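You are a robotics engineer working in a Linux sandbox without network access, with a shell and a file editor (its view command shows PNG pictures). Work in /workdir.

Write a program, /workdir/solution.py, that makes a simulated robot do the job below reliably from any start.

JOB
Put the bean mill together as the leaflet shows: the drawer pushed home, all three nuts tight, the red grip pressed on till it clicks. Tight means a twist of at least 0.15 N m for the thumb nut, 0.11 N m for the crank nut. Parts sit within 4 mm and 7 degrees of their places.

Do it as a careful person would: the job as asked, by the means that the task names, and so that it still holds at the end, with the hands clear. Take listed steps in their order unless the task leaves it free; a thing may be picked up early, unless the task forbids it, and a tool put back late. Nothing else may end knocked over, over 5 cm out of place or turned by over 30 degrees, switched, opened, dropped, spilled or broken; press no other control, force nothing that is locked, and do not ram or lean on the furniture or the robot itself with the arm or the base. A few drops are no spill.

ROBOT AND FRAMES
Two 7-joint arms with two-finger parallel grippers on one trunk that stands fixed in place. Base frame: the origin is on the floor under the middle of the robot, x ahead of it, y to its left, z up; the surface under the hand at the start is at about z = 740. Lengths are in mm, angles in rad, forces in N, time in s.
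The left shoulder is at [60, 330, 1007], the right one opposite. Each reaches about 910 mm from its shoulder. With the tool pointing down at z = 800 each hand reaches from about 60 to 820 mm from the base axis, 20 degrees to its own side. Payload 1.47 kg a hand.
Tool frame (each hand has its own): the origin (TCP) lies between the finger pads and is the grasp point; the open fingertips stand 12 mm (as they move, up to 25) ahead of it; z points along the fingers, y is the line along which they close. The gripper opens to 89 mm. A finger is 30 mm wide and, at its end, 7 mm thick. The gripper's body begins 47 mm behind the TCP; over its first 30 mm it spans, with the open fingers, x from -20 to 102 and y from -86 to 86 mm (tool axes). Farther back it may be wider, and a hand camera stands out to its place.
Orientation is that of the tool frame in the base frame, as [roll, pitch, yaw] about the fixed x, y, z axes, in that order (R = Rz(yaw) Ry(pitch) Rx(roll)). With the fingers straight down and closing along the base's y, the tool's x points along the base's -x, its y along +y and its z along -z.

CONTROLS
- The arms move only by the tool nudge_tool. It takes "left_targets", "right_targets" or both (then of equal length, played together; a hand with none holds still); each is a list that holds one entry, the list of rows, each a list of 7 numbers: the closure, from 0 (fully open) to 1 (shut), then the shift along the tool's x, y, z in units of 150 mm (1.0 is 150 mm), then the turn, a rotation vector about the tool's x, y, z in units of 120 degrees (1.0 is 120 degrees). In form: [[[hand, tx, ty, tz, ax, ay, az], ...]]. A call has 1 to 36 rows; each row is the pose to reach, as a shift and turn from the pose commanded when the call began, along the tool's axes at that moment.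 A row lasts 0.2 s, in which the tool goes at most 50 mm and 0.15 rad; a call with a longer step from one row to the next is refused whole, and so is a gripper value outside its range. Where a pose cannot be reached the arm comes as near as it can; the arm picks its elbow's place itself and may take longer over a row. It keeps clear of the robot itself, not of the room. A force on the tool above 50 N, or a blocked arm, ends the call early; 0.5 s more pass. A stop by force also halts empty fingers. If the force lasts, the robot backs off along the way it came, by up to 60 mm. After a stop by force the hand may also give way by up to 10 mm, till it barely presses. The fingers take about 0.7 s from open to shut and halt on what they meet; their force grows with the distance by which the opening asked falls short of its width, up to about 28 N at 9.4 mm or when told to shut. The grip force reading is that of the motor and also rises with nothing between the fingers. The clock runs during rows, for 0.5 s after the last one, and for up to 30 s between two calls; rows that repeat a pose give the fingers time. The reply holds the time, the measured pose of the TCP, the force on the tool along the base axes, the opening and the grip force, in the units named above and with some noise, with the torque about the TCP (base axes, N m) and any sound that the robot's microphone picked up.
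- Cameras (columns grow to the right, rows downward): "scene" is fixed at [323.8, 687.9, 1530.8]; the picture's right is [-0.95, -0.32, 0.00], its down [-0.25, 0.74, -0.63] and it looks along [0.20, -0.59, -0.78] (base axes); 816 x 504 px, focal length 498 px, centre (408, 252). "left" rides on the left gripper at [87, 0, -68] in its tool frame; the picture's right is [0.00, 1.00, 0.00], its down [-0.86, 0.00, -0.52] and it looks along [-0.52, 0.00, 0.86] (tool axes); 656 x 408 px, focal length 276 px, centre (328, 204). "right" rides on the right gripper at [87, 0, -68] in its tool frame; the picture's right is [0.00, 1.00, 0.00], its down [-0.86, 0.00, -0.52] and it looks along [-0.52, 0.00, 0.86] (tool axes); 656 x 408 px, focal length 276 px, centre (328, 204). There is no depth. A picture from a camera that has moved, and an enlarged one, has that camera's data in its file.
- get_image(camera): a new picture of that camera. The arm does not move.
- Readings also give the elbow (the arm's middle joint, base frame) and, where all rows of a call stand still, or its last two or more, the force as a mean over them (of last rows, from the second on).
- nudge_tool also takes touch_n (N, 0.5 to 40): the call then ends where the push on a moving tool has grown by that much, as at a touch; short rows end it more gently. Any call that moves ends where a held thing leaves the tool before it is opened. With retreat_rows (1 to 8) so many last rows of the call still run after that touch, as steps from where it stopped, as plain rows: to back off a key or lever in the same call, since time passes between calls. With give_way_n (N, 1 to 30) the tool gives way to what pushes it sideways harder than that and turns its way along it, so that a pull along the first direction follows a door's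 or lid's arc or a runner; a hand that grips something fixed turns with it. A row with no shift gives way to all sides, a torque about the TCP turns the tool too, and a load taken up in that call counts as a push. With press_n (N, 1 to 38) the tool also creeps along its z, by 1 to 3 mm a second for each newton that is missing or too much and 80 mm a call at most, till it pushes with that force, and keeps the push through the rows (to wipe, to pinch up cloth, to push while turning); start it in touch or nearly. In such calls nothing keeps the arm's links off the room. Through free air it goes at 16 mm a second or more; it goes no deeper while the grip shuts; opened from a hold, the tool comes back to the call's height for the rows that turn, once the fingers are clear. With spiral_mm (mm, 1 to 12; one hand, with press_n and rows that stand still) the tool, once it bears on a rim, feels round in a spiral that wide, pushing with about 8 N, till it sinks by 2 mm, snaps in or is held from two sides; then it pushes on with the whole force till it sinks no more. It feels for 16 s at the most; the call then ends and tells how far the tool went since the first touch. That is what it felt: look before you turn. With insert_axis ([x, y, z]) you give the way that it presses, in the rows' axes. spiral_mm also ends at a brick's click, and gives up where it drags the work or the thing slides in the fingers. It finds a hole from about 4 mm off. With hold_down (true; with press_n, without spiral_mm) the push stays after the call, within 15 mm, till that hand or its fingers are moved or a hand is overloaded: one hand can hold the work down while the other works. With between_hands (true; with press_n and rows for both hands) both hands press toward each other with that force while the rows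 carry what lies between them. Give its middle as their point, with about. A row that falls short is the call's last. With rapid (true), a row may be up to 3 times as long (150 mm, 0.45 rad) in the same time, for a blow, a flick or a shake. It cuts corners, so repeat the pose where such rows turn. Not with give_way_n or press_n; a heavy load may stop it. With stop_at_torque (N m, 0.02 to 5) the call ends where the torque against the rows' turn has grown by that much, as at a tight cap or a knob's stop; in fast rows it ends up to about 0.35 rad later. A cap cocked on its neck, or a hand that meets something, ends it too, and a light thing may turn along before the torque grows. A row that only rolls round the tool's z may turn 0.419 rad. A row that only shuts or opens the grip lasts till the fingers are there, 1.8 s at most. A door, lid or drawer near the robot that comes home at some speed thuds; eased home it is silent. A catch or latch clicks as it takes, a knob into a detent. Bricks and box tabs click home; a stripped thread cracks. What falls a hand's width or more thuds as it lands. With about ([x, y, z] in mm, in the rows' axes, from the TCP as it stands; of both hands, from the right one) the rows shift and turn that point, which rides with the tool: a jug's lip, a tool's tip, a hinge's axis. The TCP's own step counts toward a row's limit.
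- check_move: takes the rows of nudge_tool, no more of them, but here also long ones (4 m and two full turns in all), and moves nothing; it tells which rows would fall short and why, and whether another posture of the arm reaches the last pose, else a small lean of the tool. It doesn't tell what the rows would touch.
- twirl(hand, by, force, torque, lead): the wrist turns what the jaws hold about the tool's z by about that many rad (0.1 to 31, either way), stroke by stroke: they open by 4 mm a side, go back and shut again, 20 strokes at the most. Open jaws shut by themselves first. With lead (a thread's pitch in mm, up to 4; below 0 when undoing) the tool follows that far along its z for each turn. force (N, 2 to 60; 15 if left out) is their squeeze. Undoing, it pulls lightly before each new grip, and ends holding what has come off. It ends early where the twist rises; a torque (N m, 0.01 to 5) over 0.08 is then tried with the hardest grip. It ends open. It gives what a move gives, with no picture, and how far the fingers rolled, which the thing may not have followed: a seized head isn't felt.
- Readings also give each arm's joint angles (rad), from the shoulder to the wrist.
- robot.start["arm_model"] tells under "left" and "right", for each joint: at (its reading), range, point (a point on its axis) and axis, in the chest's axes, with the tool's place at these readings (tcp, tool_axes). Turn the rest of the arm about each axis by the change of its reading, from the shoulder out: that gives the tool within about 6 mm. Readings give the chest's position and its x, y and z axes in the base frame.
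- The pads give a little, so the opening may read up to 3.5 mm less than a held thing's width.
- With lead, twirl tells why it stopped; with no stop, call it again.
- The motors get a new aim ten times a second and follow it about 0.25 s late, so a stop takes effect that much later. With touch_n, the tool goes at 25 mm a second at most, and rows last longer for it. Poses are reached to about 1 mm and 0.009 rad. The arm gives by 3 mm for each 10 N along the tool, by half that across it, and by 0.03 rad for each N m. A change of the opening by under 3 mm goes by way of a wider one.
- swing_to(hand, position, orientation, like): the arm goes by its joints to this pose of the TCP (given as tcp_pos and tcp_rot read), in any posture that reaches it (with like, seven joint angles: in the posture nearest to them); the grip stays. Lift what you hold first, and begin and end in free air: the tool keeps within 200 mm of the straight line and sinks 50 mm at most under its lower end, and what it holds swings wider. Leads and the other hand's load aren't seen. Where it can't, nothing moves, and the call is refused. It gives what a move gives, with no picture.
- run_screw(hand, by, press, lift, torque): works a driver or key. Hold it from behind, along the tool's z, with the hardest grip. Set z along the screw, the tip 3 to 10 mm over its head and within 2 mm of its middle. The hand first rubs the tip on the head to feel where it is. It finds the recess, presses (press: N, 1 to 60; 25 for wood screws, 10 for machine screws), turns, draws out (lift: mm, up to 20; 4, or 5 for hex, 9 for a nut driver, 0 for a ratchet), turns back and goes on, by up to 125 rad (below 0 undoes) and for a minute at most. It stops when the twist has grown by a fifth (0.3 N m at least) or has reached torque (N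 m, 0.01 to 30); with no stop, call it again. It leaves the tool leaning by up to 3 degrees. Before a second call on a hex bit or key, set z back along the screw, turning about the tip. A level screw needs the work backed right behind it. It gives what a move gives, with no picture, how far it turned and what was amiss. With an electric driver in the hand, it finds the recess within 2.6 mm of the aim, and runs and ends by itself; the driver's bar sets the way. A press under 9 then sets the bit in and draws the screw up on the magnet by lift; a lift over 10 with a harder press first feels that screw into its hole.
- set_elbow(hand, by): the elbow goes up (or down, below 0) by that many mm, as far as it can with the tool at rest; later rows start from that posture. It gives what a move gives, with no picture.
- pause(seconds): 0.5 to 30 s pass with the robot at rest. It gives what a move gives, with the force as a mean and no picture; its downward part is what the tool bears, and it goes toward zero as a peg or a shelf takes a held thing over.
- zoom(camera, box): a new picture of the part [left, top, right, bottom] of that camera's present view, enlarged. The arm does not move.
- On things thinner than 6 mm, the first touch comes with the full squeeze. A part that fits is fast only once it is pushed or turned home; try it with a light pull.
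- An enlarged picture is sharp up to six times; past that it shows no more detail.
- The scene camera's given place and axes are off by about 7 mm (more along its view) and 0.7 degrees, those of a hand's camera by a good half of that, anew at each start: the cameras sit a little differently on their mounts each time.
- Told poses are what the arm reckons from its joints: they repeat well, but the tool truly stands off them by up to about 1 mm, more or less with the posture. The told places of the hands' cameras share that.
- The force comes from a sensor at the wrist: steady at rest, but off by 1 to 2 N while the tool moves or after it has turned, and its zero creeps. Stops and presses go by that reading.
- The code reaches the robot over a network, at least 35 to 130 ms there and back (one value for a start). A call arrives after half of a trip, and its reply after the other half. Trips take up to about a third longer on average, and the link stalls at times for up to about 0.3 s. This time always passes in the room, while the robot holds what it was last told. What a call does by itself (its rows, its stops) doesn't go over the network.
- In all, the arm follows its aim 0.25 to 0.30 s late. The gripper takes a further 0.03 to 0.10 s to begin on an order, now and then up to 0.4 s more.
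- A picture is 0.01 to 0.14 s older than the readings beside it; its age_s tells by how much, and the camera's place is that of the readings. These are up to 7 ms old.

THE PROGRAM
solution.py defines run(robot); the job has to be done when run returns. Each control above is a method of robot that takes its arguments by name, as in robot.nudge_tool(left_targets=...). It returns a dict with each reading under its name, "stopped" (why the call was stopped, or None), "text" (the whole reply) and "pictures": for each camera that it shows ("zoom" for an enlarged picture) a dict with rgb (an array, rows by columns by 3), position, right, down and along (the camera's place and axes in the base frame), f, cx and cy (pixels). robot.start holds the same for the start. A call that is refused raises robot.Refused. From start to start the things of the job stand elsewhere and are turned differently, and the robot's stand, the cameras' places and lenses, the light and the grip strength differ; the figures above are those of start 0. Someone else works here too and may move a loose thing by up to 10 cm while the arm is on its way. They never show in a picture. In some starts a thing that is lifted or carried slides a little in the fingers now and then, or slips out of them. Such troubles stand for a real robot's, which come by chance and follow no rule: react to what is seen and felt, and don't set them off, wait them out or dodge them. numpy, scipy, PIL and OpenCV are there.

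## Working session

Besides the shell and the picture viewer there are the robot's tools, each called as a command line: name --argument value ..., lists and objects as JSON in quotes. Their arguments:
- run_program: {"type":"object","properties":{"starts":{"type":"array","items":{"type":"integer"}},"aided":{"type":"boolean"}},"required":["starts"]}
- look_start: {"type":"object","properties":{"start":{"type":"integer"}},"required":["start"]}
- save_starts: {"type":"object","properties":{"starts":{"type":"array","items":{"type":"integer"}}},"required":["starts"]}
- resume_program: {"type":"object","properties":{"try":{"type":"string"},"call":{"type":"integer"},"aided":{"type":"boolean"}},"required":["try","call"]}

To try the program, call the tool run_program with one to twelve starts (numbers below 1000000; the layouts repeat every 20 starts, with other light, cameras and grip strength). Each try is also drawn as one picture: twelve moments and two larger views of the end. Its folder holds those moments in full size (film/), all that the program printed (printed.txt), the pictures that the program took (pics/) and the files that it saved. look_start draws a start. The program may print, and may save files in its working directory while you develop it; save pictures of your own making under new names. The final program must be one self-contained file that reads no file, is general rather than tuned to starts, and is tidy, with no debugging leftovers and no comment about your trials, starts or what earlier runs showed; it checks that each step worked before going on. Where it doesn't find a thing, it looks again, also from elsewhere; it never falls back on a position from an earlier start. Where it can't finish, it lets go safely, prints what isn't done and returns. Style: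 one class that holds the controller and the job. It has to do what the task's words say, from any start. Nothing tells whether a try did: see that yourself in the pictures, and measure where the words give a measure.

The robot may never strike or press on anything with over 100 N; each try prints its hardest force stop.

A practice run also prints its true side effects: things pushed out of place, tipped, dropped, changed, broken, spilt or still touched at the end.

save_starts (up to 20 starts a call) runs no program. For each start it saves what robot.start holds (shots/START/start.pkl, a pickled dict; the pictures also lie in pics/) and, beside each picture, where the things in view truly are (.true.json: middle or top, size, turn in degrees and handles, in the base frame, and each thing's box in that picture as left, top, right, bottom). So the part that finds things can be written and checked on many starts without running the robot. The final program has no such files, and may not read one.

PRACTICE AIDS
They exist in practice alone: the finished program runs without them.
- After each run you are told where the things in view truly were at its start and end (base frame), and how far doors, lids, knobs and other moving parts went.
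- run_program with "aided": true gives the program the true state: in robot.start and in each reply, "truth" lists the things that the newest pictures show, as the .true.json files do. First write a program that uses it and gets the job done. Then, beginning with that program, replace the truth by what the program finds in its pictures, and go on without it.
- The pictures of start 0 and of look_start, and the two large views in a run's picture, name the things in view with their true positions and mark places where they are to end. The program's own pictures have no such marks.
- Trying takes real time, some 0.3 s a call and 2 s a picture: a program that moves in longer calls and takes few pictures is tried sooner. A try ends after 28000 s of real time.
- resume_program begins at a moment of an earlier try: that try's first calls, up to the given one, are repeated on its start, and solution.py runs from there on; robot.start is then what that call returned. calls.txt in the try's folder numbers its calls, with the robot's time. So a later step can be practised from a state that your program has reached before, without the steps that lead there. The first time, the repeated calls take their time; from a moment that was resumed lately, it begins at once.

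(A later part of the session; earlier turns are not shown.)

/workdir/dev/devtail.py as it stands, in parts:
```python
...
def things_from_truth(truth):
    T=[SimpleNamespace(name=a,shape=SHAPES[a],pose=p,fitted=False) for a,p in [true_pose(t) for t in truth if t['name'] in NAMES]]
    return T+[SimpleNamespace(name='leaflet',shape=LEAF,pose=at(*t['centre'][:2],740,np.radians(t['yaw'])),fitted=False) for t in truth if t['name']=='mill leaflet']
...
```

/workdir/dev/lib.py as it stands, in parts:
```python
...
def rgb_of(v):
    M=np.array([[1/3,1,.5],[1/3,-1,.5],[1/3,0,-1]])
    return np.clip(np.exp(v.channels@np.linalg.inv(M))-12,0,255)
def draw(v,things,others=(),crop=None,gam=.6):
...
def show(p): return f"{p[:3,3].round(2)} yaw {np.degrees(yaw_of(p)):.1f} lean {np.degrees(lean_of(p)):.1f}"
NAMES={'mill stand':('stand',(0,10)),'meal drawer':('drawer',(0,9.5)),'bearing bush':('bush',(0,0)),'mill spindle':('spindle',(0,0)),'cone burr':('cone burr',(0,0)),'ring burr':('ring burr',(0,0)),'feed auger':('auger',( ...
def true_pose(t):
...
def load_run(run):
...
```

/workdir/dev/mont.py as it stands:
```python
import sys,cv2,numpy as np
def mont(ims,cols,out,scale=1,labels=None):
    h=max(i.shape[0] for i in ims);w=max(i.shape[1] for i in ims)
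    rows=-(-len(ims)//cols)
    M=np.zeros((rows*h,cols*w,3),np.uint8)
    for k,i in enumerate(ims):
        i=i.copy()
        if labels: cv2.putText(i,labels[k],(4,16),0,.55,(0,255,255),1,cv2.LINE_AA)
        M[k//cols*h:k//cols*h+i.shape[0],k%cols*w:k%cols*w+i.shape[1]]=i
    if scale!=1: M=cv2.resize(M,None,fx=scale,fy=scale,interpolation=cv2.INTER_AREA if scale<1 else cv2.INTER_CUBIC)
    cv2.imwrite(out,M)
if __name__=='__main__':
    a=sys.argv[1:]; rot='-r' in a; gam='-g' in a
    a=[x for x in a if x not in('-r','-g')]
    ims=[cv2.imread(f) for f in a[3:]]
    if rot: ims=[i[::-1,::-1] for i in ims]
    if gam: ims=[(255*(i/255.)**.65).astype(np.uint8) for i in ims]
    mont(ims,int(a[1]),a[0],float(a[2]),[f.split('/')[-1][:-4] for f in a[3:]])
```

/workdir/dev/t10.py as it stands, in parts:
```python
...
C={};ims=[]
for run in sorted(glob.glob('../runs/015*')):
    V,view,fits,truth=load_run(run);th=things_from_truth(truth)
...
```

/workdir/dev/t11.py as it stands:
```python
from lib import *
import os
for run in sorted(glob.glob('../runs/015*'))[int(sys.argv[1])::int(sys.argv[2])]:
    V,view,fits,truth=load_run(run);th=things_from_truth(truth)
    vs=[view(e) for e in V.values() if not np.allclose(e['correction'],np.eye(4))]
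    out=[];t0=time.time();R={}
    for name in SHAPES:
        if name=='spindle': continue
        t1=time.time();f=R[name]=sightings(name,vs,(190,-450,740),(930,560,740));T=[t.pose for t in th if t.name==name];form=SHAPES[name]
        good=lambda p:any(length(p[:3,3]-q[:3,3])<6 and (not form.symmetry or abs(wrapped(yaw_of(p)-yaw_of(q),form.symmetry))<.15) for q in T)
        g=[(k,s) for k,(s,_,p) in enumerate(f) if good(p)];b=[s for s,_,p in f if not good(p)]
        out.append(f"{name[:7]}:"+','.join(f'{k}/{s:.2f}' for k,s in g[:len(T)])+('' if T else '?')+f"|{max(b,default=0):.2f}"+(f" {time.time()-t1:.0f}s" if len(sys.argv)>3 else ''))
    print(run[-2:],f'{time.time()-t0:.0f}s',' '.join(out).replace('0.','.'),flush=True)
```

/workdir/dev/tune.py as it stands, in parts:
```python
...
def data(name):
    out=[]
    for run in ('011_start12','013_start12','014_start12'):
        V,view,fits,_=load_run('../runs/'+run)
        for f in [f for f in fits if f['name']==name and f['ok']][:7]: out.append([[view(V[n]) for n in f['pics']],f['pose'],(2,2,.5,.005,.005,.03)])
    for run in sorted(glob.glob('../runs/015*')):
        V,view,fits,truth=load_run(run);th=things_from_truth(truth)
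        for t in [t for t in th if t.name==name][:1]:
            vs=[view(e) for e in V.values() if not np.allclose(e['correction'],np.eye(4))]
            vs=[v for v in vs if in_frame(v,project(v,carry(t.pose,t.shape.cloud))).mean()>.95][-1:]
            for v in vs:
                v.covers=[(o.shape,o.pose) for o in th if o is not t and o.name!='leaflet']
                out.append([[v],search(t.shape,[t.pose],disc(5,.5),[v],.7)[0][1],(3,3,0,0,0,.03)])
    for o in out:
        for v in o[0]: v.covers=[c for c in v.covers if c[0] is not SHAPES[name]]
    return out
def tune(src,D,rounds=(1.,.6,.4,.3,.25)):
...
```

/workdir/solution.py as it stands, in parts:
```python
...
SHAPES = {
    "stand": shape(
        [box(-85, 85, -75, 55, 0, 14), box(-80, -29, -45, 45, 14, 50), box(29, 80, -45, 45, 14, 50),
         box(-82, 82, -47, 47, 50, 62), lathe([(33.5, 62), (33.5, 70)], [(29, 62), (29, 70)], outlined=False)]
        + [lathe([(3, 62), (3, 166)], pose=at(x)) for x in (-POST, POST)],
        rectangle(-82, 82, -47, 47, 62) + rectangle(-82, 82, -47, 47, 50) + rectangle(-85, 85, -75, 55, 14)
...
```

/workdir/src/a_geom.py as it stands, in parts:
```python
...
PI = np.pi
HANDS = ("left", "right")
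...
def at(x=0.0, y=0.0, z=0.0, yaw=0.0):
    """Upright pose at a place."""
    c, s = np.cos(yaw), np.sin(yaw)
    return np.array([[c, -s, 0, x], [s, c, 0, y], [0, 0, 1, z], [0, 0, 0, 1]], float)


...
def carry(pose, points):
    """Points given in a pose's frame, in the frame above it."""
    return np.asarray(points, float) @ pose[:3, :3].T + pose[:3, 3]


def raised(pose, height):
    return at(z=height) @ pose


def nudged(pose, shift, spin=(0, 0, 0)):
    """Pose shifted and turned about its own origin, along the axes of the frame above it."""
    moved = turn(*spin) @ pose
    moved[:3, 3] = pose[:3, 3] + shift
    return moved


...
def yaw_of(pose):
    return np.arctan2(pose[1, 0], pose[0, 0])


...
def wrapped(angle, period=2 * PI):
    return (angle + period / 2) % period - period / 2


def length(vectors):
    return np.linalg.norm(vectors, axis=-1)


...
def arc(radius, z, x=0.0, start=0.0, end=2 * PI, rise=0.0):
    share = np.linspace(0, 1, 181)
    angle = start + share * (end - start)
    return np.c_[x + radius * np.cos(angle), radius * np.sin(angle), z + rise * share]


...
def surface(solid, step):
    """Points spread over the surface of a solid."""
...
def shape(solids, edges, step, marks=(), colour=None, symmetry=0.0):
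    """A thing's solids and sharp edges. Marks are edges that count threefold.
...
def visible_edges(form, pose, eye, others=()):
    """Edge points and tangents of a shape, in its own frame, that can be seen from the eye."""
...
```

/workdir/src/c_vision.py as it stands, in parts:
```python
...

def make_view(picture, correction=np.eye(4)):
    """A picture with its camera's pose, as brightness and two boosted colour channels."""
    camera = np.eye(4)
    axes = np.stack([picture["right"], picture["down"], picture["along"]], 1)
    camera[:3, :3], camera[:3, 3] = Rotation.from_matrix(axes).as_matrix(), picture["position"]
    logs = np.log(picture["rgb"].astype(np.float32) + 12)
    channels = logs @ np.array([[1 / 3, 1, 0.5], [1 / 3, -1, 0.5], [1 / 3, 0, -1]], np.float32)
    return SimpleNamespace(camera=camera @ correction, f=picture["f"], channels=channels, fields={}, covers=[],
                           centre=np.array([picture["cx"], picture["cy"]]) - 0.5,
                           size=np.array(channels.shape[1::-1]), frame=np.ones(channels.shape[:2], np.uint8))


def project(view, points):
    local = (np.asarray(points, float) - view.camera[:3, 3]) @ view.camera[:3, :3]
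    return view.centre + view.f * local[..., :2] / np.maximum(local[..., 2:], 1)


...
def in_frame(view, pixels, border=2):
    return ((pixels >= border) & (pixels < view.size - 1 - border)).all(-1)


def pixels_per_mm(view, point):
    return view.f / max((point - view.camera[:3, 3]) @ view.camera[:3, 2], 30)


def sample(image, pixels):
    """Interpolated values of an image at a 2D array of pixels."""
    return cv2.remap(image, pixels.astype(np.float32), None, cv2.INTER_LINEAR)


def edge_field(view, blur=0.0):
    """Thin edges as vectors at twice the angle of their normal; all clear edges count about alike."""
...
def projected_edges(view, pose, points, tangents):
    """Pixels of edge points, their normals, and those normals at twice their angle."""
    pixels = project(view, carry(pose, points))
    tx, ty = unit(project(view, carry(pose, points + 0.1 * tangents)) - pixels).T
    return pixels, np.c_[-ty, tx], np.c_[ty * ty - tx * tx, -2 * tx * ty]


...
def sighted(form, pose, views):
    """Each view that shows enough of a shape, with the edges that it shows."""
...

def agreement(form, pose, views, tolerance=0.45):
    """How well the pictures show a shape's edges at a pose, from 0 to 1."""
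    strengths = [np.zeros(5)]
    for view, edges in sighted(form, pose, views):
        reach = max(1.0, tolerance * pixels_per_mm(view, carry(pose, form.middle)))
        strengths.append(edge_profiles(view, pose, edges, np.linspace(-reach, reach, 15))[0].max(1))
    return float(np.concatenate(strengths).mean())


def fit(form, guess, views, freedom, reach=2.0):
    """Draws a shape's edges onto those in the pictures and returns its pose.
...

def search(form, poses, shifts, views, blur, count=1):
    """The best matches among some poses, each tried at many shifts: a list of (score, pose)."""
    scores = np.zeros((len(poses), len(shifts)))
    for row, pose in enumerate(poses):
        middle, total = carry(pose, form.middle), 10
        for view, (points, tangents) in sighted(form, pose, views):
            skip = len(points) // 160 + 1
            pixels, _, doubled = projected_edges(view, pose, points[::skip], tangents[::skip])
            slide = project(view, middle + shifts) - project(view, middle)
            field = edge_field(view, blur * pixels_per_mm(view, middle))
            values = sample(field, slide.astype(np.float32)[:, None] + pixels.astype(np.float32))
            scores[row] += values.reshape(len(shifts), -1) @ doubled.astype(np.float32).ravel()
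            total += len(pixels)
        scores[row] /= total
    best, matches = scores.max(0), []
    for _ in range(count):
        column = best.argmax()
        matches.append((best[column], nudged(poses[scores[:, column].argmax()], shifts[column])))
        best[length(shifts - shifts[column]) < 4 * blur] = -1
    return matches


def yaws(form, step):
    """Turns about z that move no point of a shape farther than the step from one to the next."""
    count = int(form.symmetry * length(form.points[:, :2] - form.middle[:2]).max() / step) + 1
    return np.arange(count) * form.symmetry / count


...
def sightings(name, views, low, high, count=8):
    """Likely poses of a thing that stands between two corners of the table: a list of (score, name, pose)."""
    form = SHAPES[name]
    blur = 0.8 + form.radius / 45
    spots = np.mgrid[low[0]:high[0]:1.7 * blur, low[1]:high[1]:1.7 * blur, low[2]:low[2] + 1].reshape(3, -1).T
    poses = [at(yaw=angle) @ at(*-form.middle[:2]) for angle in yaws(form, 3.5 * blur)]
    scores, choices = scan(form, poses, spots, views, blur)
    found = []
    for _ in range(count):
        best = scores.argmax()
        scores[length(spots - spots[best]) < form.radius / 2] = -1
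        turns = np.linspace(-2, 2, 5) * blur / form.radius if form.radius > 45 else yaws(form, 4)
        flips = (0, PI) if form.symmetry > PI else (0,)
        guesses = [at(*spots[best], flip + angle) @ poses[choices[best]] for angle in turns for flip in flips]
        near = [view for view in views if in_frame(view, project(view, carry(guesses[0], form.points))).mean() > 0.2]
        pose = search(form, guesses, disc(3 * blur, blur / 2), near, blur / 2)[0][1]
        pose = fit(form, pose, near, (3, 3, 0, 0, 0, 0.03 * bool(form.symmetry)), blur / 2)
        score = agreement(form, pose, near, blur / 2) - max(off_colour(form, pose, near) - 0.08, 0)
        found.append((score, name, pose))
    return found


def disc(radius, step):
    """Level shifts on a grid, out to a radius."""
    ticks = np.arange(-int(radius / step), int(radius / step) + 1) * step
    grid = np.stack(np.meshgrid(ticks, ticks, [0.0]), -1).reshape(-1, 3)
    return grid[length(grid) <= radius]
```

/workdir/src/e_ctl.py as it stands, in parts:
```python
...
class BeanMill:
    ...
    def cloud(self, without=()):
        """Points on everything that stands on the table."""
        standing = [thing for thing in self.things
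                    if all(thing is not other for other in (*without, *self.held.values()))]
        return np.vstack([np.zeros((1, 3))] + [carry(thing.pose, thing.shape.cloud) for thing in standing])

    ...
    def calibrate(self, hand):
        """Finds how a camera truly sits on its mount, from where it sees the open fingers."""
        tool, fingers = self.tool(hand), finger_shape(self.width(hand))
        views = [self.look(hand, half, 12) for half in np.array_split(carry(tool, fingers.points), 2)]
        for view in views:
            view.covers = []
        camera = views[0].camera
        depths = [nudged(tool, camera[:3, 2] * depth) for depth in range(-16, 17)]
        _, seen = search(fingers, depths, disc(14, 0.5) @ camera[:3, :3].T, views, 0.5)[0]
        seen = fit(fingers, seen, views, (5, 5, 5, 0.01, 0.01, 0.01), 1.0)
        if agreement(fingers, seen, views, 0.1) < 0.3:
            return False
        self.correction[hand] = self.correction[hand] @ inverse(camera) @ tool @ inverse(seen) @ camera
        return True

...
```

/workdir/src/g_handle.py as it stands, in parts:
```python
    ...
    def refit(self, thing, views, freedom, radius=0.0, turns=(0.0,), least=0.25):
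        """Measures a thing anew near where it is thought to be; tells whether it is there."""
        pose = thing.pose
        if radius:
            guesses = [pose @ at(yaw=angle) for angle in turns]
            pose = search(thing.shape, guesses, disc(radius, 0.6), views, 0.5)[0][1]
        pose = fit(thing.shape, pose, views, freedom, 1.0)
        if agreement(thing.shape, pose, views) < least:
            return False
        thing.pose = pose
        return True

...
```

```bash
cd /workdir && python3 - <<'E'
s=open('src/c_vision.py').read()
s=s.replace("< form.radius / 2] = -1","< 8 + 3 * blur] = -1").replace("count=8","count=10")
s=s.replace('''        flips = (0, PI) if form.symmetry > PI else (0,)
        guesses = [at(*spots[best], flip + angle) @ poses[choices[best]] for angle in turns for flip in flips]
''','''        guesses = [at(*spots[best], angle) @ poses[choices[best]] for angle in turns]
        if form.symmetry > PI:
            guesses += [guess @ at(*k * form.middle[:2], 0, PI) for guess in guesses for k in (0, 2)]
''')
s=s.replace("for angle in yaws(form, 3.5 * blur)]","for angle in yaws(form, 3.5 * blur if form.radius > 45 else 12)]")
open('src/c_vision.py','w').write(s)
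E
cd dev; export OMP_NUM_THREADS=1; (python3 t11.py 0 2 > /tmp/a.txt 2>&1 & python3 t11.py 1 2 > /tmp/b.txt 2>&1; wait); cat /tmp/a.txt /tmp/b.txt
```

```text
20 44s leaflet:?|.72 stand:0/.66|.42 block:0/.65|.26 drawer:4/.43|.41 bush:0/.58|.25 ring bu:|.46 cone bu:0/.54|.26 auger:0/.46|.27 hopper:0/.57|.24 bridge:0/.56|.36 thumb n:0/.38,2/.41|.21 crank:3/.50|.39 crank n:1/.35|.25 grip:0/.40|.08
24 47s leaflet:?|.65 stand:0/.65|.07 block:0/.58|.32 drawer:0/.42|.34 bush:0/.44|.28 ring bu:|.48 cone bu:0/.53|.25 auger:0/.46|.28 hopper:0/.65|.29 bridge:0/.51|.09 thumb n:1/.33,4/.33|.26 crank:|.39 crank n:1/.32|.28 grip:0/.39|.06
26 44s leaflet:0/.69|.59 stand:0/.68|.53 block:0/.68|.37 drawer:0/.46|.27 bush:0/.54|.37 ring bu:|.40 cone bu:0/.53|.26 auger:0/.43|.27 hopper:0/.59|.10 bridge:0/.52|.33 thumb n:0/.48,1/.45|.17 crank:0/.57|.40 crank n:3/.32|.30 grip:0/.60|.06
28 41s leaflet:0/.69|.63 stand:0/.66|.47 block:0/.66|.32 drawer:0/.53|.43 bush:0/.57|.34 ring bu:|.48 cone bu:0/.52|.29 auger:0/.55|.24 hopper:0/.61|.14 bridge:0/.59|.16 thumb n:0/.50,1/.49|.27 crank:|.45 crank n:1/.33|.34 grip:0/.39|.16
34 43s leaflet:0/.74|.65 stand:0/.69|.47 block:0/.61|.38 drawer:1/.45|.43 bush:0/.47|.28 ring bu:0/.50|.23 cone bu:1/.51|.26 auger:0/.47|.19 hopper:0/.58|.24 bridge:0/.55|.20 thumb n:0/.44,2/.34|.30 crank:0/.55|.39 crank n:4/.25|.25 grip:0/.44|.05
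38 51s leaflet:?|.75 stand:0/.71|.03 block:?|.60 drawer:|.57 bush:0/.33|.25 ring bu:|.49 cone bu:0/.45|.18 auger:0/.43|.25 hopper:0/.59|.11 bridge:0/.48|.26 thumb n:1/.32,3/.31|.08 crank:|.38 crank n:1/.33|.29 grip:1/.32|.06
22 44s leaflet:0/.62|.71 stand:0/.64|.06 block:0/.63|.36 drawer:0/.49|.44 bush:0/.38|.21 ring bu:0/.48|.21 cone bu:1/.49|.27 auger:0/.59|.22 hopper:0/.62|.27 bridge:0/.50|.13 thumb n:0/.33,3/.32|.19 crank:1/.46|.39 crank n:2/.27|.25 grip:0/.46|.11
25 45s leaflet:0/.69|.53 stand:0/.70|.42 block:0/.68|.09 drawer:0/.53|.47 bush:0/.51|.29 ring bu:|.47 cone bu:0/.42|.24 auger:0/.48|.18 hopper:0/.61|.31 bridge:0/.54|.32 thumb n:0/.48,1/.48|.24 crank:|.42 crank n:5/.31|.31 grip:0/.45|.10
27 44s leaflet:0/.67|.57 stand:0/.69|.02 block:0/.59|.39 drawer:0/.43|.26 bush:0/.43|.31 ring bu:0/.44|.21 cone bu:0/.45|.23 auger:0/.42|.27 hopper:0/.62|.08 bridge:0/.51|.28 thumb n:0/.48,1/.36|.20 crank:8/.42|.43 crank n:4/.26|.24 grip:0/.40|.05
29 41s leaflet:0/.73|.69 stand:0/.67|.28 block:0/.67|.23 drawer:0/.50|.28 bush:0/.58|.29 ring bu:0/.47|.21 cone bu:0/.51|.19 auger:0/.56|.22 hopper:0/.56|.13 bridge:0/.51|.29 thumb n:0/.45,1/.44|.27 crank:0/.49|.49 crank n:2/.37|.26 grip:0/.49|.13
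36 46s leaflet:?|.70 stand:0/.45|.42 block:0/.59|.30 drawer:0/.59|.27 bush:0/.45|.27 ring bu:|.52 cone bu:0/.53|.23 auger:0/.48|.26 hopper:0/.56|.18 bridge:0/.49|.25 thumb n:0/.48,3/.34|.23 crank:8/.52|.37 crank n:2/.30|.34 grip:0/.44|.08
39 48s leaflet:?|.73 stand:0/.62|-.01 block:0/.60|.40 drawer:0/.60|.33 bush:0/.52|.24 ring bu:0/.43|.20 cone bu:0/.52|.24 auger:0/.48|.35 hopper:0/.54|.31 bridge:0/.45|.29 thumb n:1/.33,2/.35|.27 crank:0/.51|.40 crank n:1/.27|.25 grip:2/.44|.11
```

```bash
cd /workdir && python3 - <<'E'
s=open('src/c_vision.py').read()
s=s.replace('''def sightings(name, views, low, high, count=10):
    """Likely poses of a thing that stands between two corners of the table: a list of (score, name, pose)."""
    form = SHAPES[name]
''','''def blank(form, pose, views):
    """Wipes the edges of a known thing out of some views, so that nothing else is taken for it."""
    for view in views:
        for solid in form.solids:
            hull = cv2.convexHull(project(view, carry(pose, surface(solid, 6))).astype(np.int32))
            cv2.fillConvexPoly(view.frame, hull, 0)
            cv2.polylines(view.frame, [hull], True, 0, 7)
        view.fields = {0: edge_field(view) * view.frame[..., None]}
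        view.covers.append((form, pose))


def sightings(form, views, low, high, count=10):
    """Likely poses of a shape that stands between two corners of the table: (score, pose), the best first."""
''')
s=s.replace('''        found.append((score, name, pose))
    return found''','''        found.append((score, pose))
    return sorted(found, key=lambda entry: -entry[0])''')
open('src/c_vision.py','w').write(s)
E
cd dev; cat > t11.py <<'E'
from lib import *
def mosaic(vs,s=.7):
    X,Y=np.mgrid[960:170:-1/s,620:-480:-1/s];P=np.stack([X,Y,X*0+748],-1);best=np.full(X.shape,1e9);M=np.zeros(X.shape+(3,),np.uint8)
    for v in vs:
        px=project(v,P);d=np.where(in_frame(v,px),length(P-v.camera[:3,3]),1e9);k=d<best;best[k]=d[k];M[k]=sample((255*(rgb_of(v)[...,::-1]/255)**.6).astype(np.uint8),px)[k]
    return M,lambda p:np.c_[(620-p[:,1])*s,(960-p[:,0])*s].astype(np.int32)
ORDER=['leaflet','stand','hopper','block','bridge','drawer','ring burr','cone burr','auger','grip','bush','thumb nut','thumb nut','crank','crank nut']
for run in sorted(glob.glob('../runs/015*'))[int(sys.argv[1])::int(sys.argv[2])]:
    V,view,fits,truth=load_run(run);th=things_from_truth(truth)
    vs=[view(e) for e in V.values() if not np.allclose(e['correction'],np.eye(4))]
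    out=[];t0=time.time();M,tr=mosaic(vs)
    for name in ORDER:
        form=SHAPES[name];f=sightings(form,vs,(190,-450,740),(930,560,740));T=[t.pose for t in th if t.name==name]
        s,p=f[0];b=[s for s,q in f if length(p[:3,3]-q[:3,3])>8 or (form.symmetry>PI and abs(wrapped(yaw_of(p)-yaw_of(q)))>1)]
        q=min(T,key=lambda q:length(p[:3,3]-q[:3,3])) if T else None
        e='?' if q is None else f"({length(p[:3,3]-q[:3,3]):.0f},{np.degrees(wrapped(yaw_of(p)-yaw_of(q),form.symmetry or 1e-9)):.0f})"
        if q is not None and length(p[:3,3]-q[:3,3])<4 and abs(wrapped(yaw_of(p)-yaw_of(q),form.symmetry or 1e-9))<.08: e=''
        out.append(f"{name[:7]}{e}:{s:.2f}|{max(b,default=0):.2f}");blank(form,p,vs)
        if name=='block': blank(SHAPES['spindle'],raised(p,4),vs)
        cv2.polylines(M,[cv2.convexHull(tr(carry(p,form.cloud)))],True,(255,0,255))
        if name=='leaflet':
            for s,q in f[1:]:
                if s>.5: cv2.polylines(M,[cv2.convexHull(tr(carry(q,form.cloud)))],True,(255,0,0))
    cv2.imwrite(f'/tmp/mos{run[-2:]}.png',M)
    print(run[-2:],f'{time.time()-t0:.0f}s',' '.join(out).replace('0.','.'),flush=True)
E
export OMP_NUM_THREADS=1; (python3 t11.py 0 2 > /tmp/a.txt 2>&1 & python3 t11.py 1 2 > /tmp/b.txt 2>&1; wait); cat /tmp/a.txt /tmp/b.txt; python3 mont.py /tmp/m.png 3 .66 /tmp/mos{20,22,24,26,29,34,36,38,39}.png
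```

```text
20 48s leaflet?:.72|.55 stand:.66|-.01 hopper:.57|.14 block:.65|-.01 bridge(398,-10):.03|.02 drawer(3,-180):.33|.12 ring bu(1,-23):.46|.08 cone bu:.54|.26 auger:.46|.19 grip:.40|.08 bush:.58|.22 thumb n:.41|.38 thumb n:.38|.07 crank(237,120):.24|.23 crank n:.35|.23
24 55s leaflet?:.65|.60 stand:.65|.13 hopper:.65|.19 block:.58|.21 bridge:.51|.13 drawer(544,-64):.53|.53 ring bu(1,54):.48|.08 cone bu(1,5):.53|.25 auger:.46|.24 grip:.39|-.01 bush:.44|.28 thumb n:.33|.33 thumb n(10,-0):.08|.06 crank(208,-57):.20|.19 crank n:.32|.19
26 59s leaflet:.69|.59 stand:.68|.05 hopper:.59|.05 block:.68|.14 bridge:.52|.08 drawer:.48|.21 ring bu(2,83):.40|.21 cone bu:.53|.26 auger:.43|.05 grip:.60|.04 bush:.54|.37 thumb n:.48|.45 thumb n:.45|.04 crank(311,63):.24|.24 crank n:.32|.30
28 61s leaflet:.69|.63 stand:.66|.14 hopper:.61|.14 block:.66|.32 bridge:.59|.01 drawer:.59|.20 ring bu(2,26):.48|.16 cone bu:.52|.29 auger:.55|.04 grip:.39|.05 bush:.57|.34 thumb n:.50|.49 thumb n:.49|.05 crank(358,-63):.21|.21 crank n(395,-0):.34|.33
34 56s leaflet:.74|.65 stand:.69|.47 hopper:.58|.19 block:.61|.38 bridge:.55|.18 drawer:.45|.43 ring bu:.50|.21 cone bu:.51|.26 auger:.47|.07 grip:.44|.02 bush:.47|.06 thumb n:.44|.34 thumb n:.34|.16 crank:.55|.45 crank n(257,-0):.16|.14
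38 58s leaflet?:.75|.66 stand:.71|.03 hopper:.59|.10 block?:.60|.11 bridge:.48|.25 drawer(3,180):.57|.26 ring bu(3,63):.49|.20 cone bu:.45|.08 auger:.43|.16 grip(698,-0):.06|-.16 bush:.32|.25 thumb n:.32|.12 thumb n(198,0):.12|.08 crank(339,-27):.30|.29 crank n(62,-0):.29|.06
22 49s leaflet(14,0):.71|.62 stand:.64|.06 hopper:.62|.27 block:.63|.35 bridge:.50|.07 drawer:.49|.44 ring bu:.48|.21 cone bu(4,5):.49|.27 auger:.59|.07 grip:.46|-.01 bush:.36|.31 thumb n:.33|.32 thumb n:.32|.28 crank(265,143):.27|.22 crank n(242,-0):.33|.31
25 51s leaflet:.69|.53 stand:.70|.42 hopper:.61|.01 block:.68|.15 bridge:.54|.08 drawer:.56|.15 ring bu(0,-26):.47|.24 cone bu:.42|.13 auger:.48|.18 grip:.45|.10 bush:.51|.29 thumb n:.48|.48 thumb n:.48|.09 crank(182,55):.24|.23 crank n:.33|.31
27 56s leaflet:.67|.57 stand:.69|.15 hopper:.62|.25 block:.59|.07 bridge:.51|.02 drawer(663,33):.46|.43 ring bu:.44|.19 cone bu:.45|.02 auger:.42|.16 grip:.40|-.02 bush:.43|.31 thumb n:.48|.36 thumb n:.36|.07 crank(240,49):.31|.28 crank n:.26|.24
29 55s leaflet:.73|.61 stand:.67|.28 hopper:.56|.13 block:.68|.26 bridge:.51|.17 drawer:.50|.31 ring bu:.47|.21 cone bu:.51|.19 auger:.56|.05 grip:.49|.13 bush:.58|.29 thumb n:.45|.44 thumb n:.44|.17 crank:.49|.36 crank n:.37|.24
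36 62s leaflet?:.70|.54 stand:.44|.05 hopper:.56|.04 block:.59|.23 bridge(240,-4):.20|.06 drawer:.59|.14 ring bu(2,-25):.52|.19 cone bu(2,5):.53|.23 auger:.48|.15 grip:.44|.06 bush:.45|.27 thumb n:.48|.34 thumb n:.34|.07 crank(106,84):.36|.30 crank n(83,0):.34|.30
39 55s leaflet?:.73|.62 stand:.62|.03 hopper:.54|.14 block:.63|.41 bridge:.45|.29 drawer:.60|.23 ring bu:.43|.19 cone bu:.52|.24 auger:.48|.18 grip:.44|.11 bush:.52|.24 thumb n:.35|.33 thumb n:.33|.13 crank(213,179):.22|.21 crank n:.27|.22
```

View /tmp/m.png

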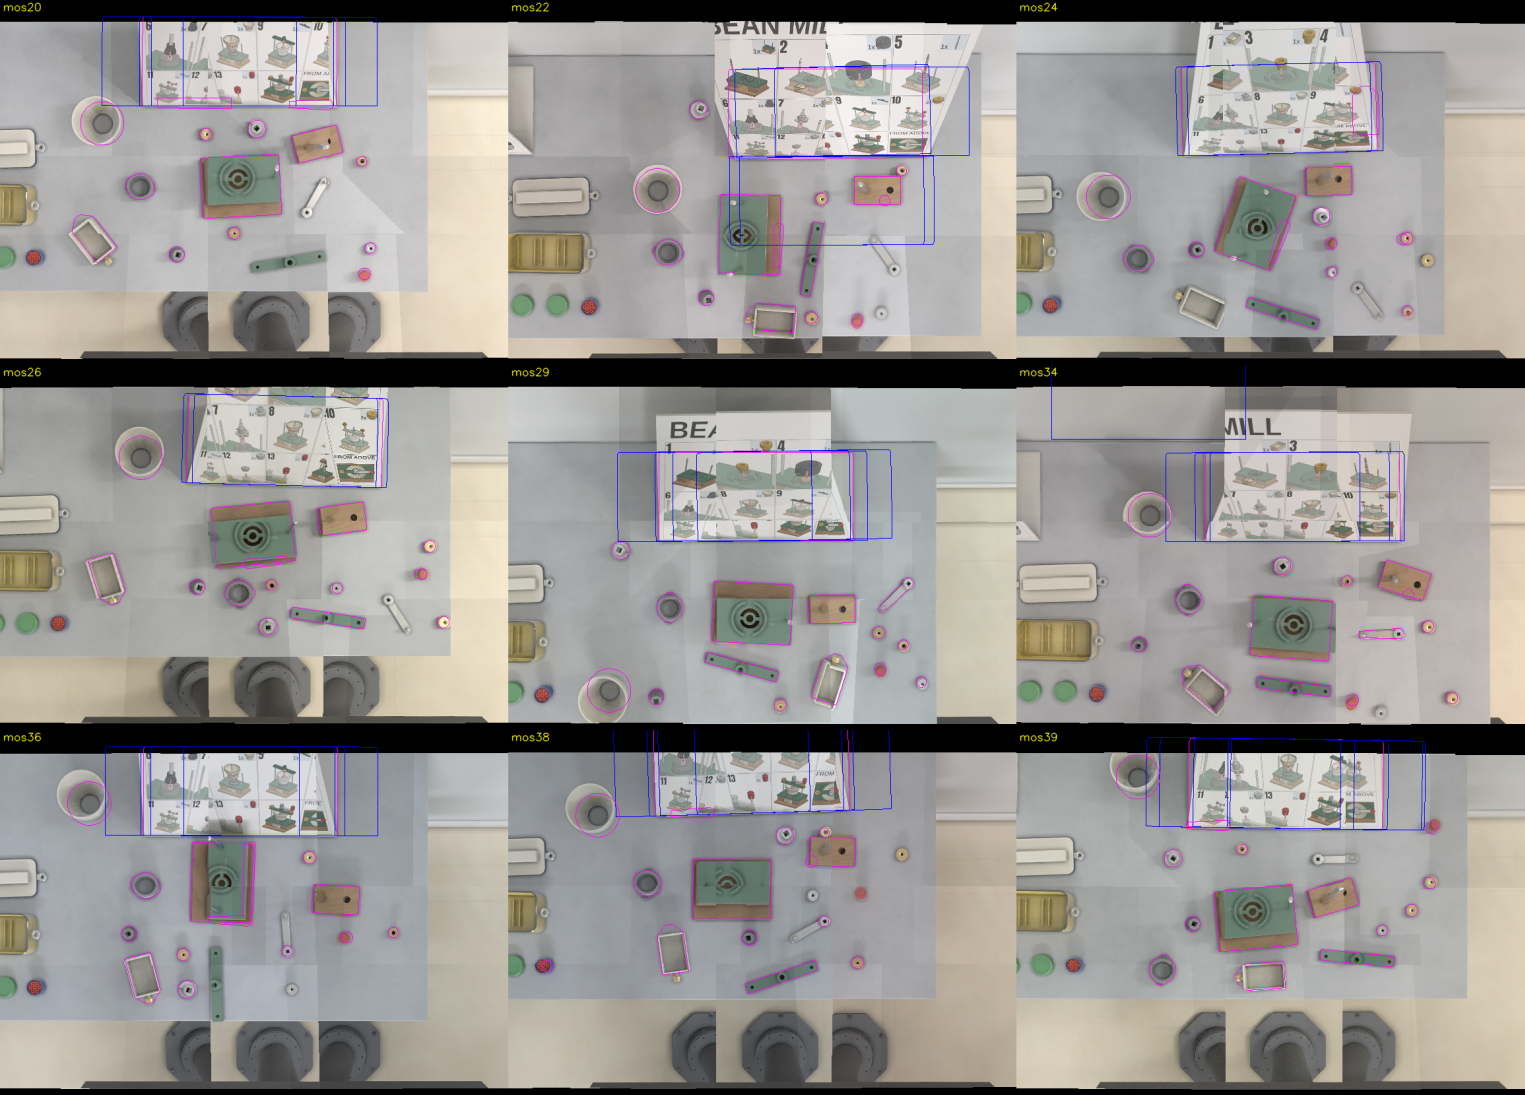

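```bash
cd /workdir && python3 - <<'E'
s=open('src/c_vision.py').read()
a=s.index('def search(');b=s.index('def disc(')
s=s[:a]+'''def search(form, poses, shifts, views, blur):
    """The best match among some poses, each tried at many shifts."""
    scores = np.zeros((len(poses), len(shifts)))
    for row, pose in enumerate(poses):
        middle = carry(pose, form.middle)
        for view, (points, tangents) in sighted(form, pose, views):
            skip = len(points) // max(160, 60000 // len(shifts)) + 1
            pixels, _, doubled = projected_edges(view, pose, points[::skip], tangents[::skip])
            slide = project(view, middle + shifts) - project(view, middle)
            field = edge_field(view, blur * pixels_per_mm(view, middle))
            values = sample(field, slide.astype(np.float32)[:, None] + pixels.astype(np.float32))
            scores[row] += skip * values.reshape(len(shifts), -1) @ doubled.astype(np.float32).ravel()
    row, column = np.unravel_index(scores.argmax(), scores.shape)
    return nudged(poses[row], shifts[column])


def yaws(form, step):
    """Turns about z that move no point of a shape farther than the step from one to the next."""
    count = int(form.symmetry * length(form.points[:, :2] - form.middle[:2]).max() / step) + 1
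    return np.arange(count) * form.symmetry / count


def scan(form, poses, spots, views, blur):
    """For each spot, the best score of a shape's upper edges there, and which of the poses gives it."""
    scores, weights = np.zeros((2, len(poses), len(spots)), np.float32)
    crowns = [visible_edges(form, pose, np.array([0, 0, 400.0])) for pose in poses]
    for view in views:
        near = np.flatnonzero(in_frame(view, project(view, spots), -form.radius / 2))
        field = np.dstack([edge_field(view, 1.5 * blur) * view.free[..., None], view.free])
        for batch in np.array_split(near, len(near) // 4000 + 1) if len(near) else ():
            centres = ((spots[batch] - view.camera[:3, 3]) @ view.camera[:3, :3]).astype(np.float32)
            for row, (pose, crown) in enumerate(zip(poses, crowns)):
                points, tangents = (edge[np.linspace(0, len(edge) - 1, 40).astype(int)] for edge in crown)
                doubled = projected_edges(view, nudged(pose, spots[batch].mean(0)), points, tangents)[2]
                arms = (carry(pose, points) @ view.camera[:3, :3]).astype(np.float32)
                x, y, z = (centres[:, None, k] + arms[:, k] for k in range(3))
                u, v = (float(view.f) * w / z + float(c) for w, c in zip((x, y), view.centre))
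                values = cv2.remap(field, u, v, cv2.INTER_NEAREST).reshape(len(batch), -1)
                scores[row, batch] += values @ np.c_[doubled, np.zeros(40)].astype(np.float32).ravel()
                weights[row, batch] += values[:, 2::3].sum(1)
    scores /= weights + 30
    return scores.max(0), scores.argmax(0)


def off_colour(form, pose, views):
    """How far the colour at a pose is from the shape's own, in the view where it comes nearest."""
    if form.colour is None:
        return 0.0
    misses, ring = [0.4], arc(form.radius + 12, 0)[::4] + carry(pose, form.middle)
    for view in views:
        own, around = project(view, carry(pose, form.cloud[::len(form.cloud) // 150 + 1])), project(view, ring)
        if in_frame(view, own).mean() > 0.5 and in_frame(view, around).mean() > 0.15:
            own, around = (np.median(sample(view.channels, pixels[None, in_frame(view, pixels)])[0], axis=0)
                           for pixels in (own, around))
            misses.append(length((own - around - TINTS[form.colour]) * (0.3, 1, 1)))
    return min(misses)


def blank(form, pose, views):
    """Wipes the edges of a known thing out of some views, so that nothing else is taken for it."""
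    for view in views:
        for solid in form.solids:
            hull = cv2.convexHull(project(view, carry(pose, surface(solid, 8))).astype(np.int32))
            cv2.fillConvexPoly(view.free, hull, 0)
            cv2.polylines(view.free, [hull], True, 0, 9)
        view.fields = {0: edge_field(view) * view.free[..., None]}
        view.covers.append((form, pose))


def sightings(form, views, spots, blur, count=12):
    """Likely poses of a shape that stands on one of many spots: (score, pose), the best first."""
    slim = form.radius > 45
    poses = [at(yaw=angle) @ at(*-form.middle[:2]) for angle in yaws(form, 3.5 * blur if slim else 12)]
    scores, choices = scan(form, poses, spots, views, blur)
    found, top = [(0, np.eye(4))], scores.max()
    for _ in range(count):
        best = scores.argmax()
        if scores[best] < 0.4 * top:
            break
        scores[length(spots - spots[best]) < 8 + 3 * blur] = -1
        turns = np.linspace(-2, 2, 5) * blur / form.radius if slim else yaws(form, 4)
        guesses = [at(*spots[best], angle) @ poses[choices[best]] for angle in turns]
        if form.symmetry > PI:
            guesses += [guess @ at(*k * form.middle[:2], 0, PI) for guess in guesses for k in (0, 2)]
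        near = [view for view in views if in_frame(view, project(view, carry(guesses[0], form.points))).mean() > 0.2]
        for group in filter(None, ([view for view in near if view.hand == hand] for hand in HANDS)):
            pose = search(form, guesses, disc(3 * blur, blur / 2), group, blur / 2)
            pose = fit(form, pose, group, (3, 3, 0, 0, 0, 0.03 * bool(form.symmetry)), blur / 2)
            score = agreement(form, pose, group, blur / 2, len(form.points) // 6)
            found.append((score - max(off_colour(form, pose, near) - 0.08, 0), pose))
    return sorted(found, key=lambda entry: -entry[0])


'''+s[b:]
s=s.replace("frame=np.ones(channels.shape[:2], np.uint8))","free=np.ones(channels.shape[:2], np.uint8))")
s=s.replace("tolerance=0.45):","tolerance=0.45, doubt=5):").replace("[np.zeros(5)]","[np.zeros(doubt)]")
open('src/c_vision.py','w').write(s)
for f in ('src/e_ctl.py','src/g_handle.py','dev/tune.py'):
    s=open(f).read()
    s=s.replace("_, seen = search(fingers, depths, disc(14, 0.5) @ camera[:3, :3].T, views, 0.5)[0]","seen = search(fingers, depths, disc(14, 0.5) @ camera[:3, :3].T, views, 0.5)").replace("views, 0.5)[0][1]","views, 0.5)").replace("[v],.7)[0][1]","[v],.7)")
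    open(f,'w').write(s)
s=open('dev/t11.py').read()
s=s.replace("form=SHAPES[name];f=sightings(form,vs,(190,-450,740),(930,560,740));","""form=SHAPES[name];blur=.8+form.radius/45;spots=np.mgrid[190:930:1.7*blur,-450:560:1.7*blur,740:741].reshape(3,-1).T
        spots=spots[cKDTree(cloud[:,:2]).query(spots[:,:2],distance_upper_bound=11)[0]>10]
        f=sightings(form,vs,spots,blur);cloud=np.vstack([cloud,carry(f[0][1],form.cloud)]);""").replace("out=[];","out=[];cloud=np.zeros((1,3));")
open('dev/t11.py','w').write(s)
E
cd dev; export OMP_NUM_THREADS=1; (python3 t11.py 0 2 > /tmp/a.txt 2>&1 & python3 t11.py 1 2 > /tmp/b.txt 2>&1; wait); cat /tmp/a.txt /tmp/b.txt
```

```text
20 30s leaflet?:.66|.51 stand:.60|.37 hopper:.51|.13 block:.62|.31 bridge:.56|.32 drawer:.40|.22 ring bu(1,-23):.43|.21 cone bu:.52|.35 auger:.49|.23 grip:.51|.02 bush:.57|.26 thumb n:.43|.41 thumb n:.41|.00 crank:.48|.30 crank n:.41|.20
24 31s leaflet?:.64|.58 stand:.63|.34 hopper:.54|.14 block:.63|.34 bridge:.52|.27 drawer:.47|.26 ring bu:.45|.18 cone bu(1,5):.51|.32 auger:.54|.30 grip:.51|.05 bush:.59|.34 thumb n:.49|.45 thumb n:.45|.07 crank:.46|.34 crank n:.38|.22
26 34s leaflet:.61|.53 stand:.65|.40 hopper:.56|.00 block:.64|.33 bridge:.53|.32 drawer:.43|.23 ring bu:.44|.20 cone bu:.50|.33 auger:.51|.23 grip:.60|.00 bush:.63|.32 thumb n:.43|.41 thumb n:.41|.06 crank:.57|.41 crank n:.39|.21
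28 32s leaflet:.67|.60 stand:.62|.39 hopper:.58|.16 block:.58|.32 bridge:.55|.26 drawer:.54|.31 ring bu(2,-47):.43|.17 cone bu:.51|.31 auger:.52|.19 grip:.51|.05 bush:.54|.33 thumb n:.49|.44 thumb n:.44|.00 crank:.58|.31 crank n:.31|.22
34 30s leaflet:.64|.55 stand:.66|.45 hopper:.54|.00 block:.63|.51 bridge:.56|.28 drawer:.43|.25 ring bu:.48|.22 cone bu:.47|.35 auger:.53|.19 grip:.53|.00 bush:.52|.31 thumb n:.47|.42 thumb n:.42|.11 crank:.57|.39 crank n:.29|.21
38 35s leaflet?:.66|.53 stand:.68|.26 hopper:.51|.11 block?:.63|.31 bridge:.56|.28 drawer:.56|.40 ring bu(3,-23):.45|.19 cone bu:.54|.27 auger(3,-11):.52|.20 grip:.51|.00 bush:.39|.32 thumb n:.46|.39 thumb n:.39|.00 crank:.50|.38 crank n:.39|.21
22 34s leaflet:.66|.52 stand:.63|.22 hopper:.58|.24 block:.72|.44 bridge:.53|.24 drawer:.47|.33 ring bu:.46|.19 cone bu(4,5):.49|.30 auger:.56|.17 grip:.56|.00 bush:.48|.26 thumb n:.40|.38 thumb n:.38|.07 crank:.54|.38 crank n:.31|.19
25 29s leaflet(5,0):.61|.54 stand:.61|.00 hopper:.58|.00 block:.66|.27 bridge:.50|.30 drawer:.52|.41 ring bu:.45|.21 cone bu:.50|.39 auger:.49|.20 grip:.41|.09 bush:.56|.30 thumb n:.46|.42 thumb n:.42|.00 crank:.46|.28 crank n:.33|.14
27 30s leaflet:.60|.55 stand:.65|.46 hopper:.58|.00 block:.66|.40 bridge:.51|.30 drawer:.41|.33 ring bu:.41|.19 cone bu:.42|.35 auger:.48|.21 grip:.53|.00 bush:.52|.31 thumb n:.47|.42 thumb n:.42|.11 crank:.53|.29 crank n:.40|.17
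29 27s leaflet:.65|.57 stand:.63|.26 hopper:.50|.12 block:.62|.32 bridge:.53|.30 drawer:.45|.30 ring bu:.45|.20 cone bu:.49|.25 auger:.53|.17 grip:.54|.13 bush:.57|.32 thumb n:.46|.46 thumb n:.46|.07 crank:.51|.42 crank n:.35|.20
36 33s leaflet?:.64|.50 stand:.65|.41 hopper:.50|.24 block:.63|.28 bridge:.54|.34 drawer:.56|.34 ring bu:.50|.20 cone bu(2,5):.51|.26 auger:.46|.17 grip:.46|.03 bush:.59|.25 thumb n:.44|.41 thumb n:.41|.19 crank:.57|.38 crank n:.35|.21
39 35s leaflet?:.63|.54 stand:.57|.02 hopper:.49|.15 block:.60|.39 bridge:.50|.31 drawer:.56|.31 ring bu:.42|.21 cone bu:.49|.26 auger:.46|.23 grip:.54|.02 bush:.54|.36 thumb n:.48|.45 thumb n:.45|.00 crank:.55|.43 crank n:.38|.21
```

```bash
cd /workdir/dev && cat > t12.py <<'E'
from lib import *
import os
print({k:round(v.radius) for k,v in SHAPES.items()})
L={}
for k in range(20):
    T={}
    for f in glob.glob(f'../shots/{k}/pics/*.true.json'):
        j=json.load(open(f));j=j if isinstance(j,list) else j['things']
        for t in j: T[t['name'],tuple(t.get('centre',[0]))]=t
    th=things_from_truth(list(T.values()));run=f'../runs/015_start{k+20}'
    for name in ('leaflet','block'):
      if not any(t.name==name for t in th) and os.path.exists(run):
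        V,view,fits,truth=load_run(run);vs=[view(e) for e in V.values() if not np.allclose(e['correction'],np.eye(4))]
        form=SHAPES[name];blur=.8+form.radius/45;spots=np.mgrid[190:1000:1.7*blur,-450:560:1.7*blur,740:741].reshape(3,-1).T
        th.append(SimpleNamespace(name=name,shape=form,pose=sightings(form,vs,spots,blur)[0][1],fitted=False))
    L[k]=[(t.name,t.pose) for t in th]
    S=[t for t in th if t.name=='stand'][0].pose
    path=np.vstack([carry(S@at(0,y,16),SHAPES['drawer'].cloud) for y in(-93,-70,-50)])
    print(k,len(th),show(S)[:-9],{t.name:round(cKDTree(carry(t.pose,np.vstack([surface(s,3) for s in t.shape.solids[:1 if t.name=='leaflet' else 9]]))).query(path)[0].min()) for t in th if t.name!='stand' and cKDTree(carry(t.pose,t.shape.cloud)).query(path)[0].min()<25},[t.pose[:2,3].round() for t in th if t.name=='leaflet'])
pickle.dump(L,open('layouts.pkl','wb'))
E
python3 t12.py
```

```text
{'leaflet': 265, 'stand': 135, 'block': 60, 'drawer': 61, 'bush': 15, 'ring burr': 36, 'spindle': 74, 'cone burr': 22, 'auger': 24, 'hopper': 55, 'bridge': 82, 'thumb nut': 14, 'crank': 49, 'crank nut': 14, 'grip': 19}
0 16 [567.   98.5 740. ] yaw -87.0 {'thumb nut': 1} [array([827., 101.])]
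1 16 [548.9 119.2 740. ] yaw -83.0 {'crank nut': 1} [array([826., 121.])]
2 16 [456.2 106.  740. ] yaw -1.0 {'bridge': 6} [array([718., -80.])]
3 15 [565. 112. 740.] yaw -90.0 {'bridge': 6} []
4 16 [473.7  94.5 740. ] yaw 161.0 {} [array([726.,  50.])]
5 16 [504.  -56.3 740. ] yaw -92.0 {'auger': 1} [array([777., -50.])]
6 16 [584.   72.1 740. ] yaw 95.0 {'leaflet': 0} [array([796.,   1.])]
7 16 [413.  50. 740.] yaw -90.0 {'bridge': 11} [array([668.,  31.])]
8 16 [403.1  17.6 740. ] yaw 81.0 {'grip': 1, 'block': 13} [array([727.,  50.])]
9 16 [414.   91.5 740. ] yaw 87.0 {'leaflet': 24} [array([678.,  84.])]
10 15 [515. 105. 740.] yaw -90.0 {'crank': 10} []
11 15 [577.   46.2 740. ] yaw -89.0 {'bridge': 9} []
12 16 [458.9  54.2 740. ] yaw -83.0 {} [array([727.,  50.])]
13 15 [533.   -4.7 740. ] yaw -88.0 {'crank nut': 1} []
14 16 [401.   23.3 740. ] yaw -94.0 {'bridge': 0} [array([677.,   0.])]
15 16 [531.  151.3 740. ] yaw -88.0 {'bridge': 6} [array([780., 118.])]
16 16 [628.7 132.  740. ] yaw 178.0 {'ring burr': 1} [array([828.,  99.])]
17 15 [566.6  17.7 740. ] yaw -15.0 {'thumb nut': 10, 'crank nut': 17} []
18 16 [627. 137. 740.] yaw -90.0 {'cone burr': 0} [array([877.,  93.])]
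19 16 [564.  101.9 740. ] yaw -85.0 {'drawer': 0} [array([844.,  38.])]
```

look_start --start 6

```text
time_s: 0.0
left_tcp_pos: [373.2, 119.0, 1070.3]
left_tcp_rot: [-3.142, 0.0, -3.142]
left_wrist_force: [0.0, 0.0, 0.0]
left_wrist_torque: [0.0, 0.0, 0.0]
left_gripper_width: 88.8
left_finger_force: 0.2
left_joint angles: [1.061, -0.375, -0.384, 2.086, -0.14, 1.407, -2.416]
left_elbow: [47.1, 394.1, 1297.1]
right_tcp_pos: [386.6, -253.6, 1092.6]
right_tcp_rot: [-3.141, 0.0, -3.14]
right_wrist_force: [0.0, 0.0, 0.0]
right_wrist_torque: [0.0, 0.0, 0.0]
right_gripper_width: 88.8
right_finger_force: 0.0
right_joint angles: [1.312, -0.731, -0.714, 2.107, -0.454, 1.623, -2.429]
right_elbow: [51.0, -499.1, 1252.3]
chest position: [0.0, -0.1, 1007.2]
chest axes: [[1.0, 0.0004, 0.0], [-0.0004, 1.0, 0.0], [0.0, 0.0, 1.0]]
pictures: runs/016_start6/pics/000_scene.png, runs/016_start6/pics/000_right.png, runs/016_start6/pics/000_left.png
```

```bash
cd /workdir/dev && python3 - <<'E'
from lib import *
ims=[]
for k in (6,16):
    im=cv2.imread(f'../shots/{k}/pics/000_scene.png')[90:330,200:500];ims.append(cv2.resize((255*(im/255.)**.6).astype(np.uint8),None,fx=1.7,fy=1.7,interpolation=cv2.INTER_CUBIC))
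im=cv2.imread(f'../shots/6/pics/000_left.png')[::-1,::-1];ims.append(cv2.resize((255*(im[200:,230:530]/255.)**.6).astype(np.uint8),None,fx=1.7,fy=1.7))
V,view,fits,truth=load_run('../runs/015_start26');th=things_from_truth(truth);S=[t for t in th if t.name=='stand'][0]
vs=[view(e) for e in V.values() if not np.allclose(e['correction'],np.eye(4))]
for v in [vs[2],vs[9],vs[15]]: ims.append(draw(v,[(S.shape,S.pose)],crop=408))
mont(ims,3,'/tmp/m.png')
E
```

```text
(no output)
```

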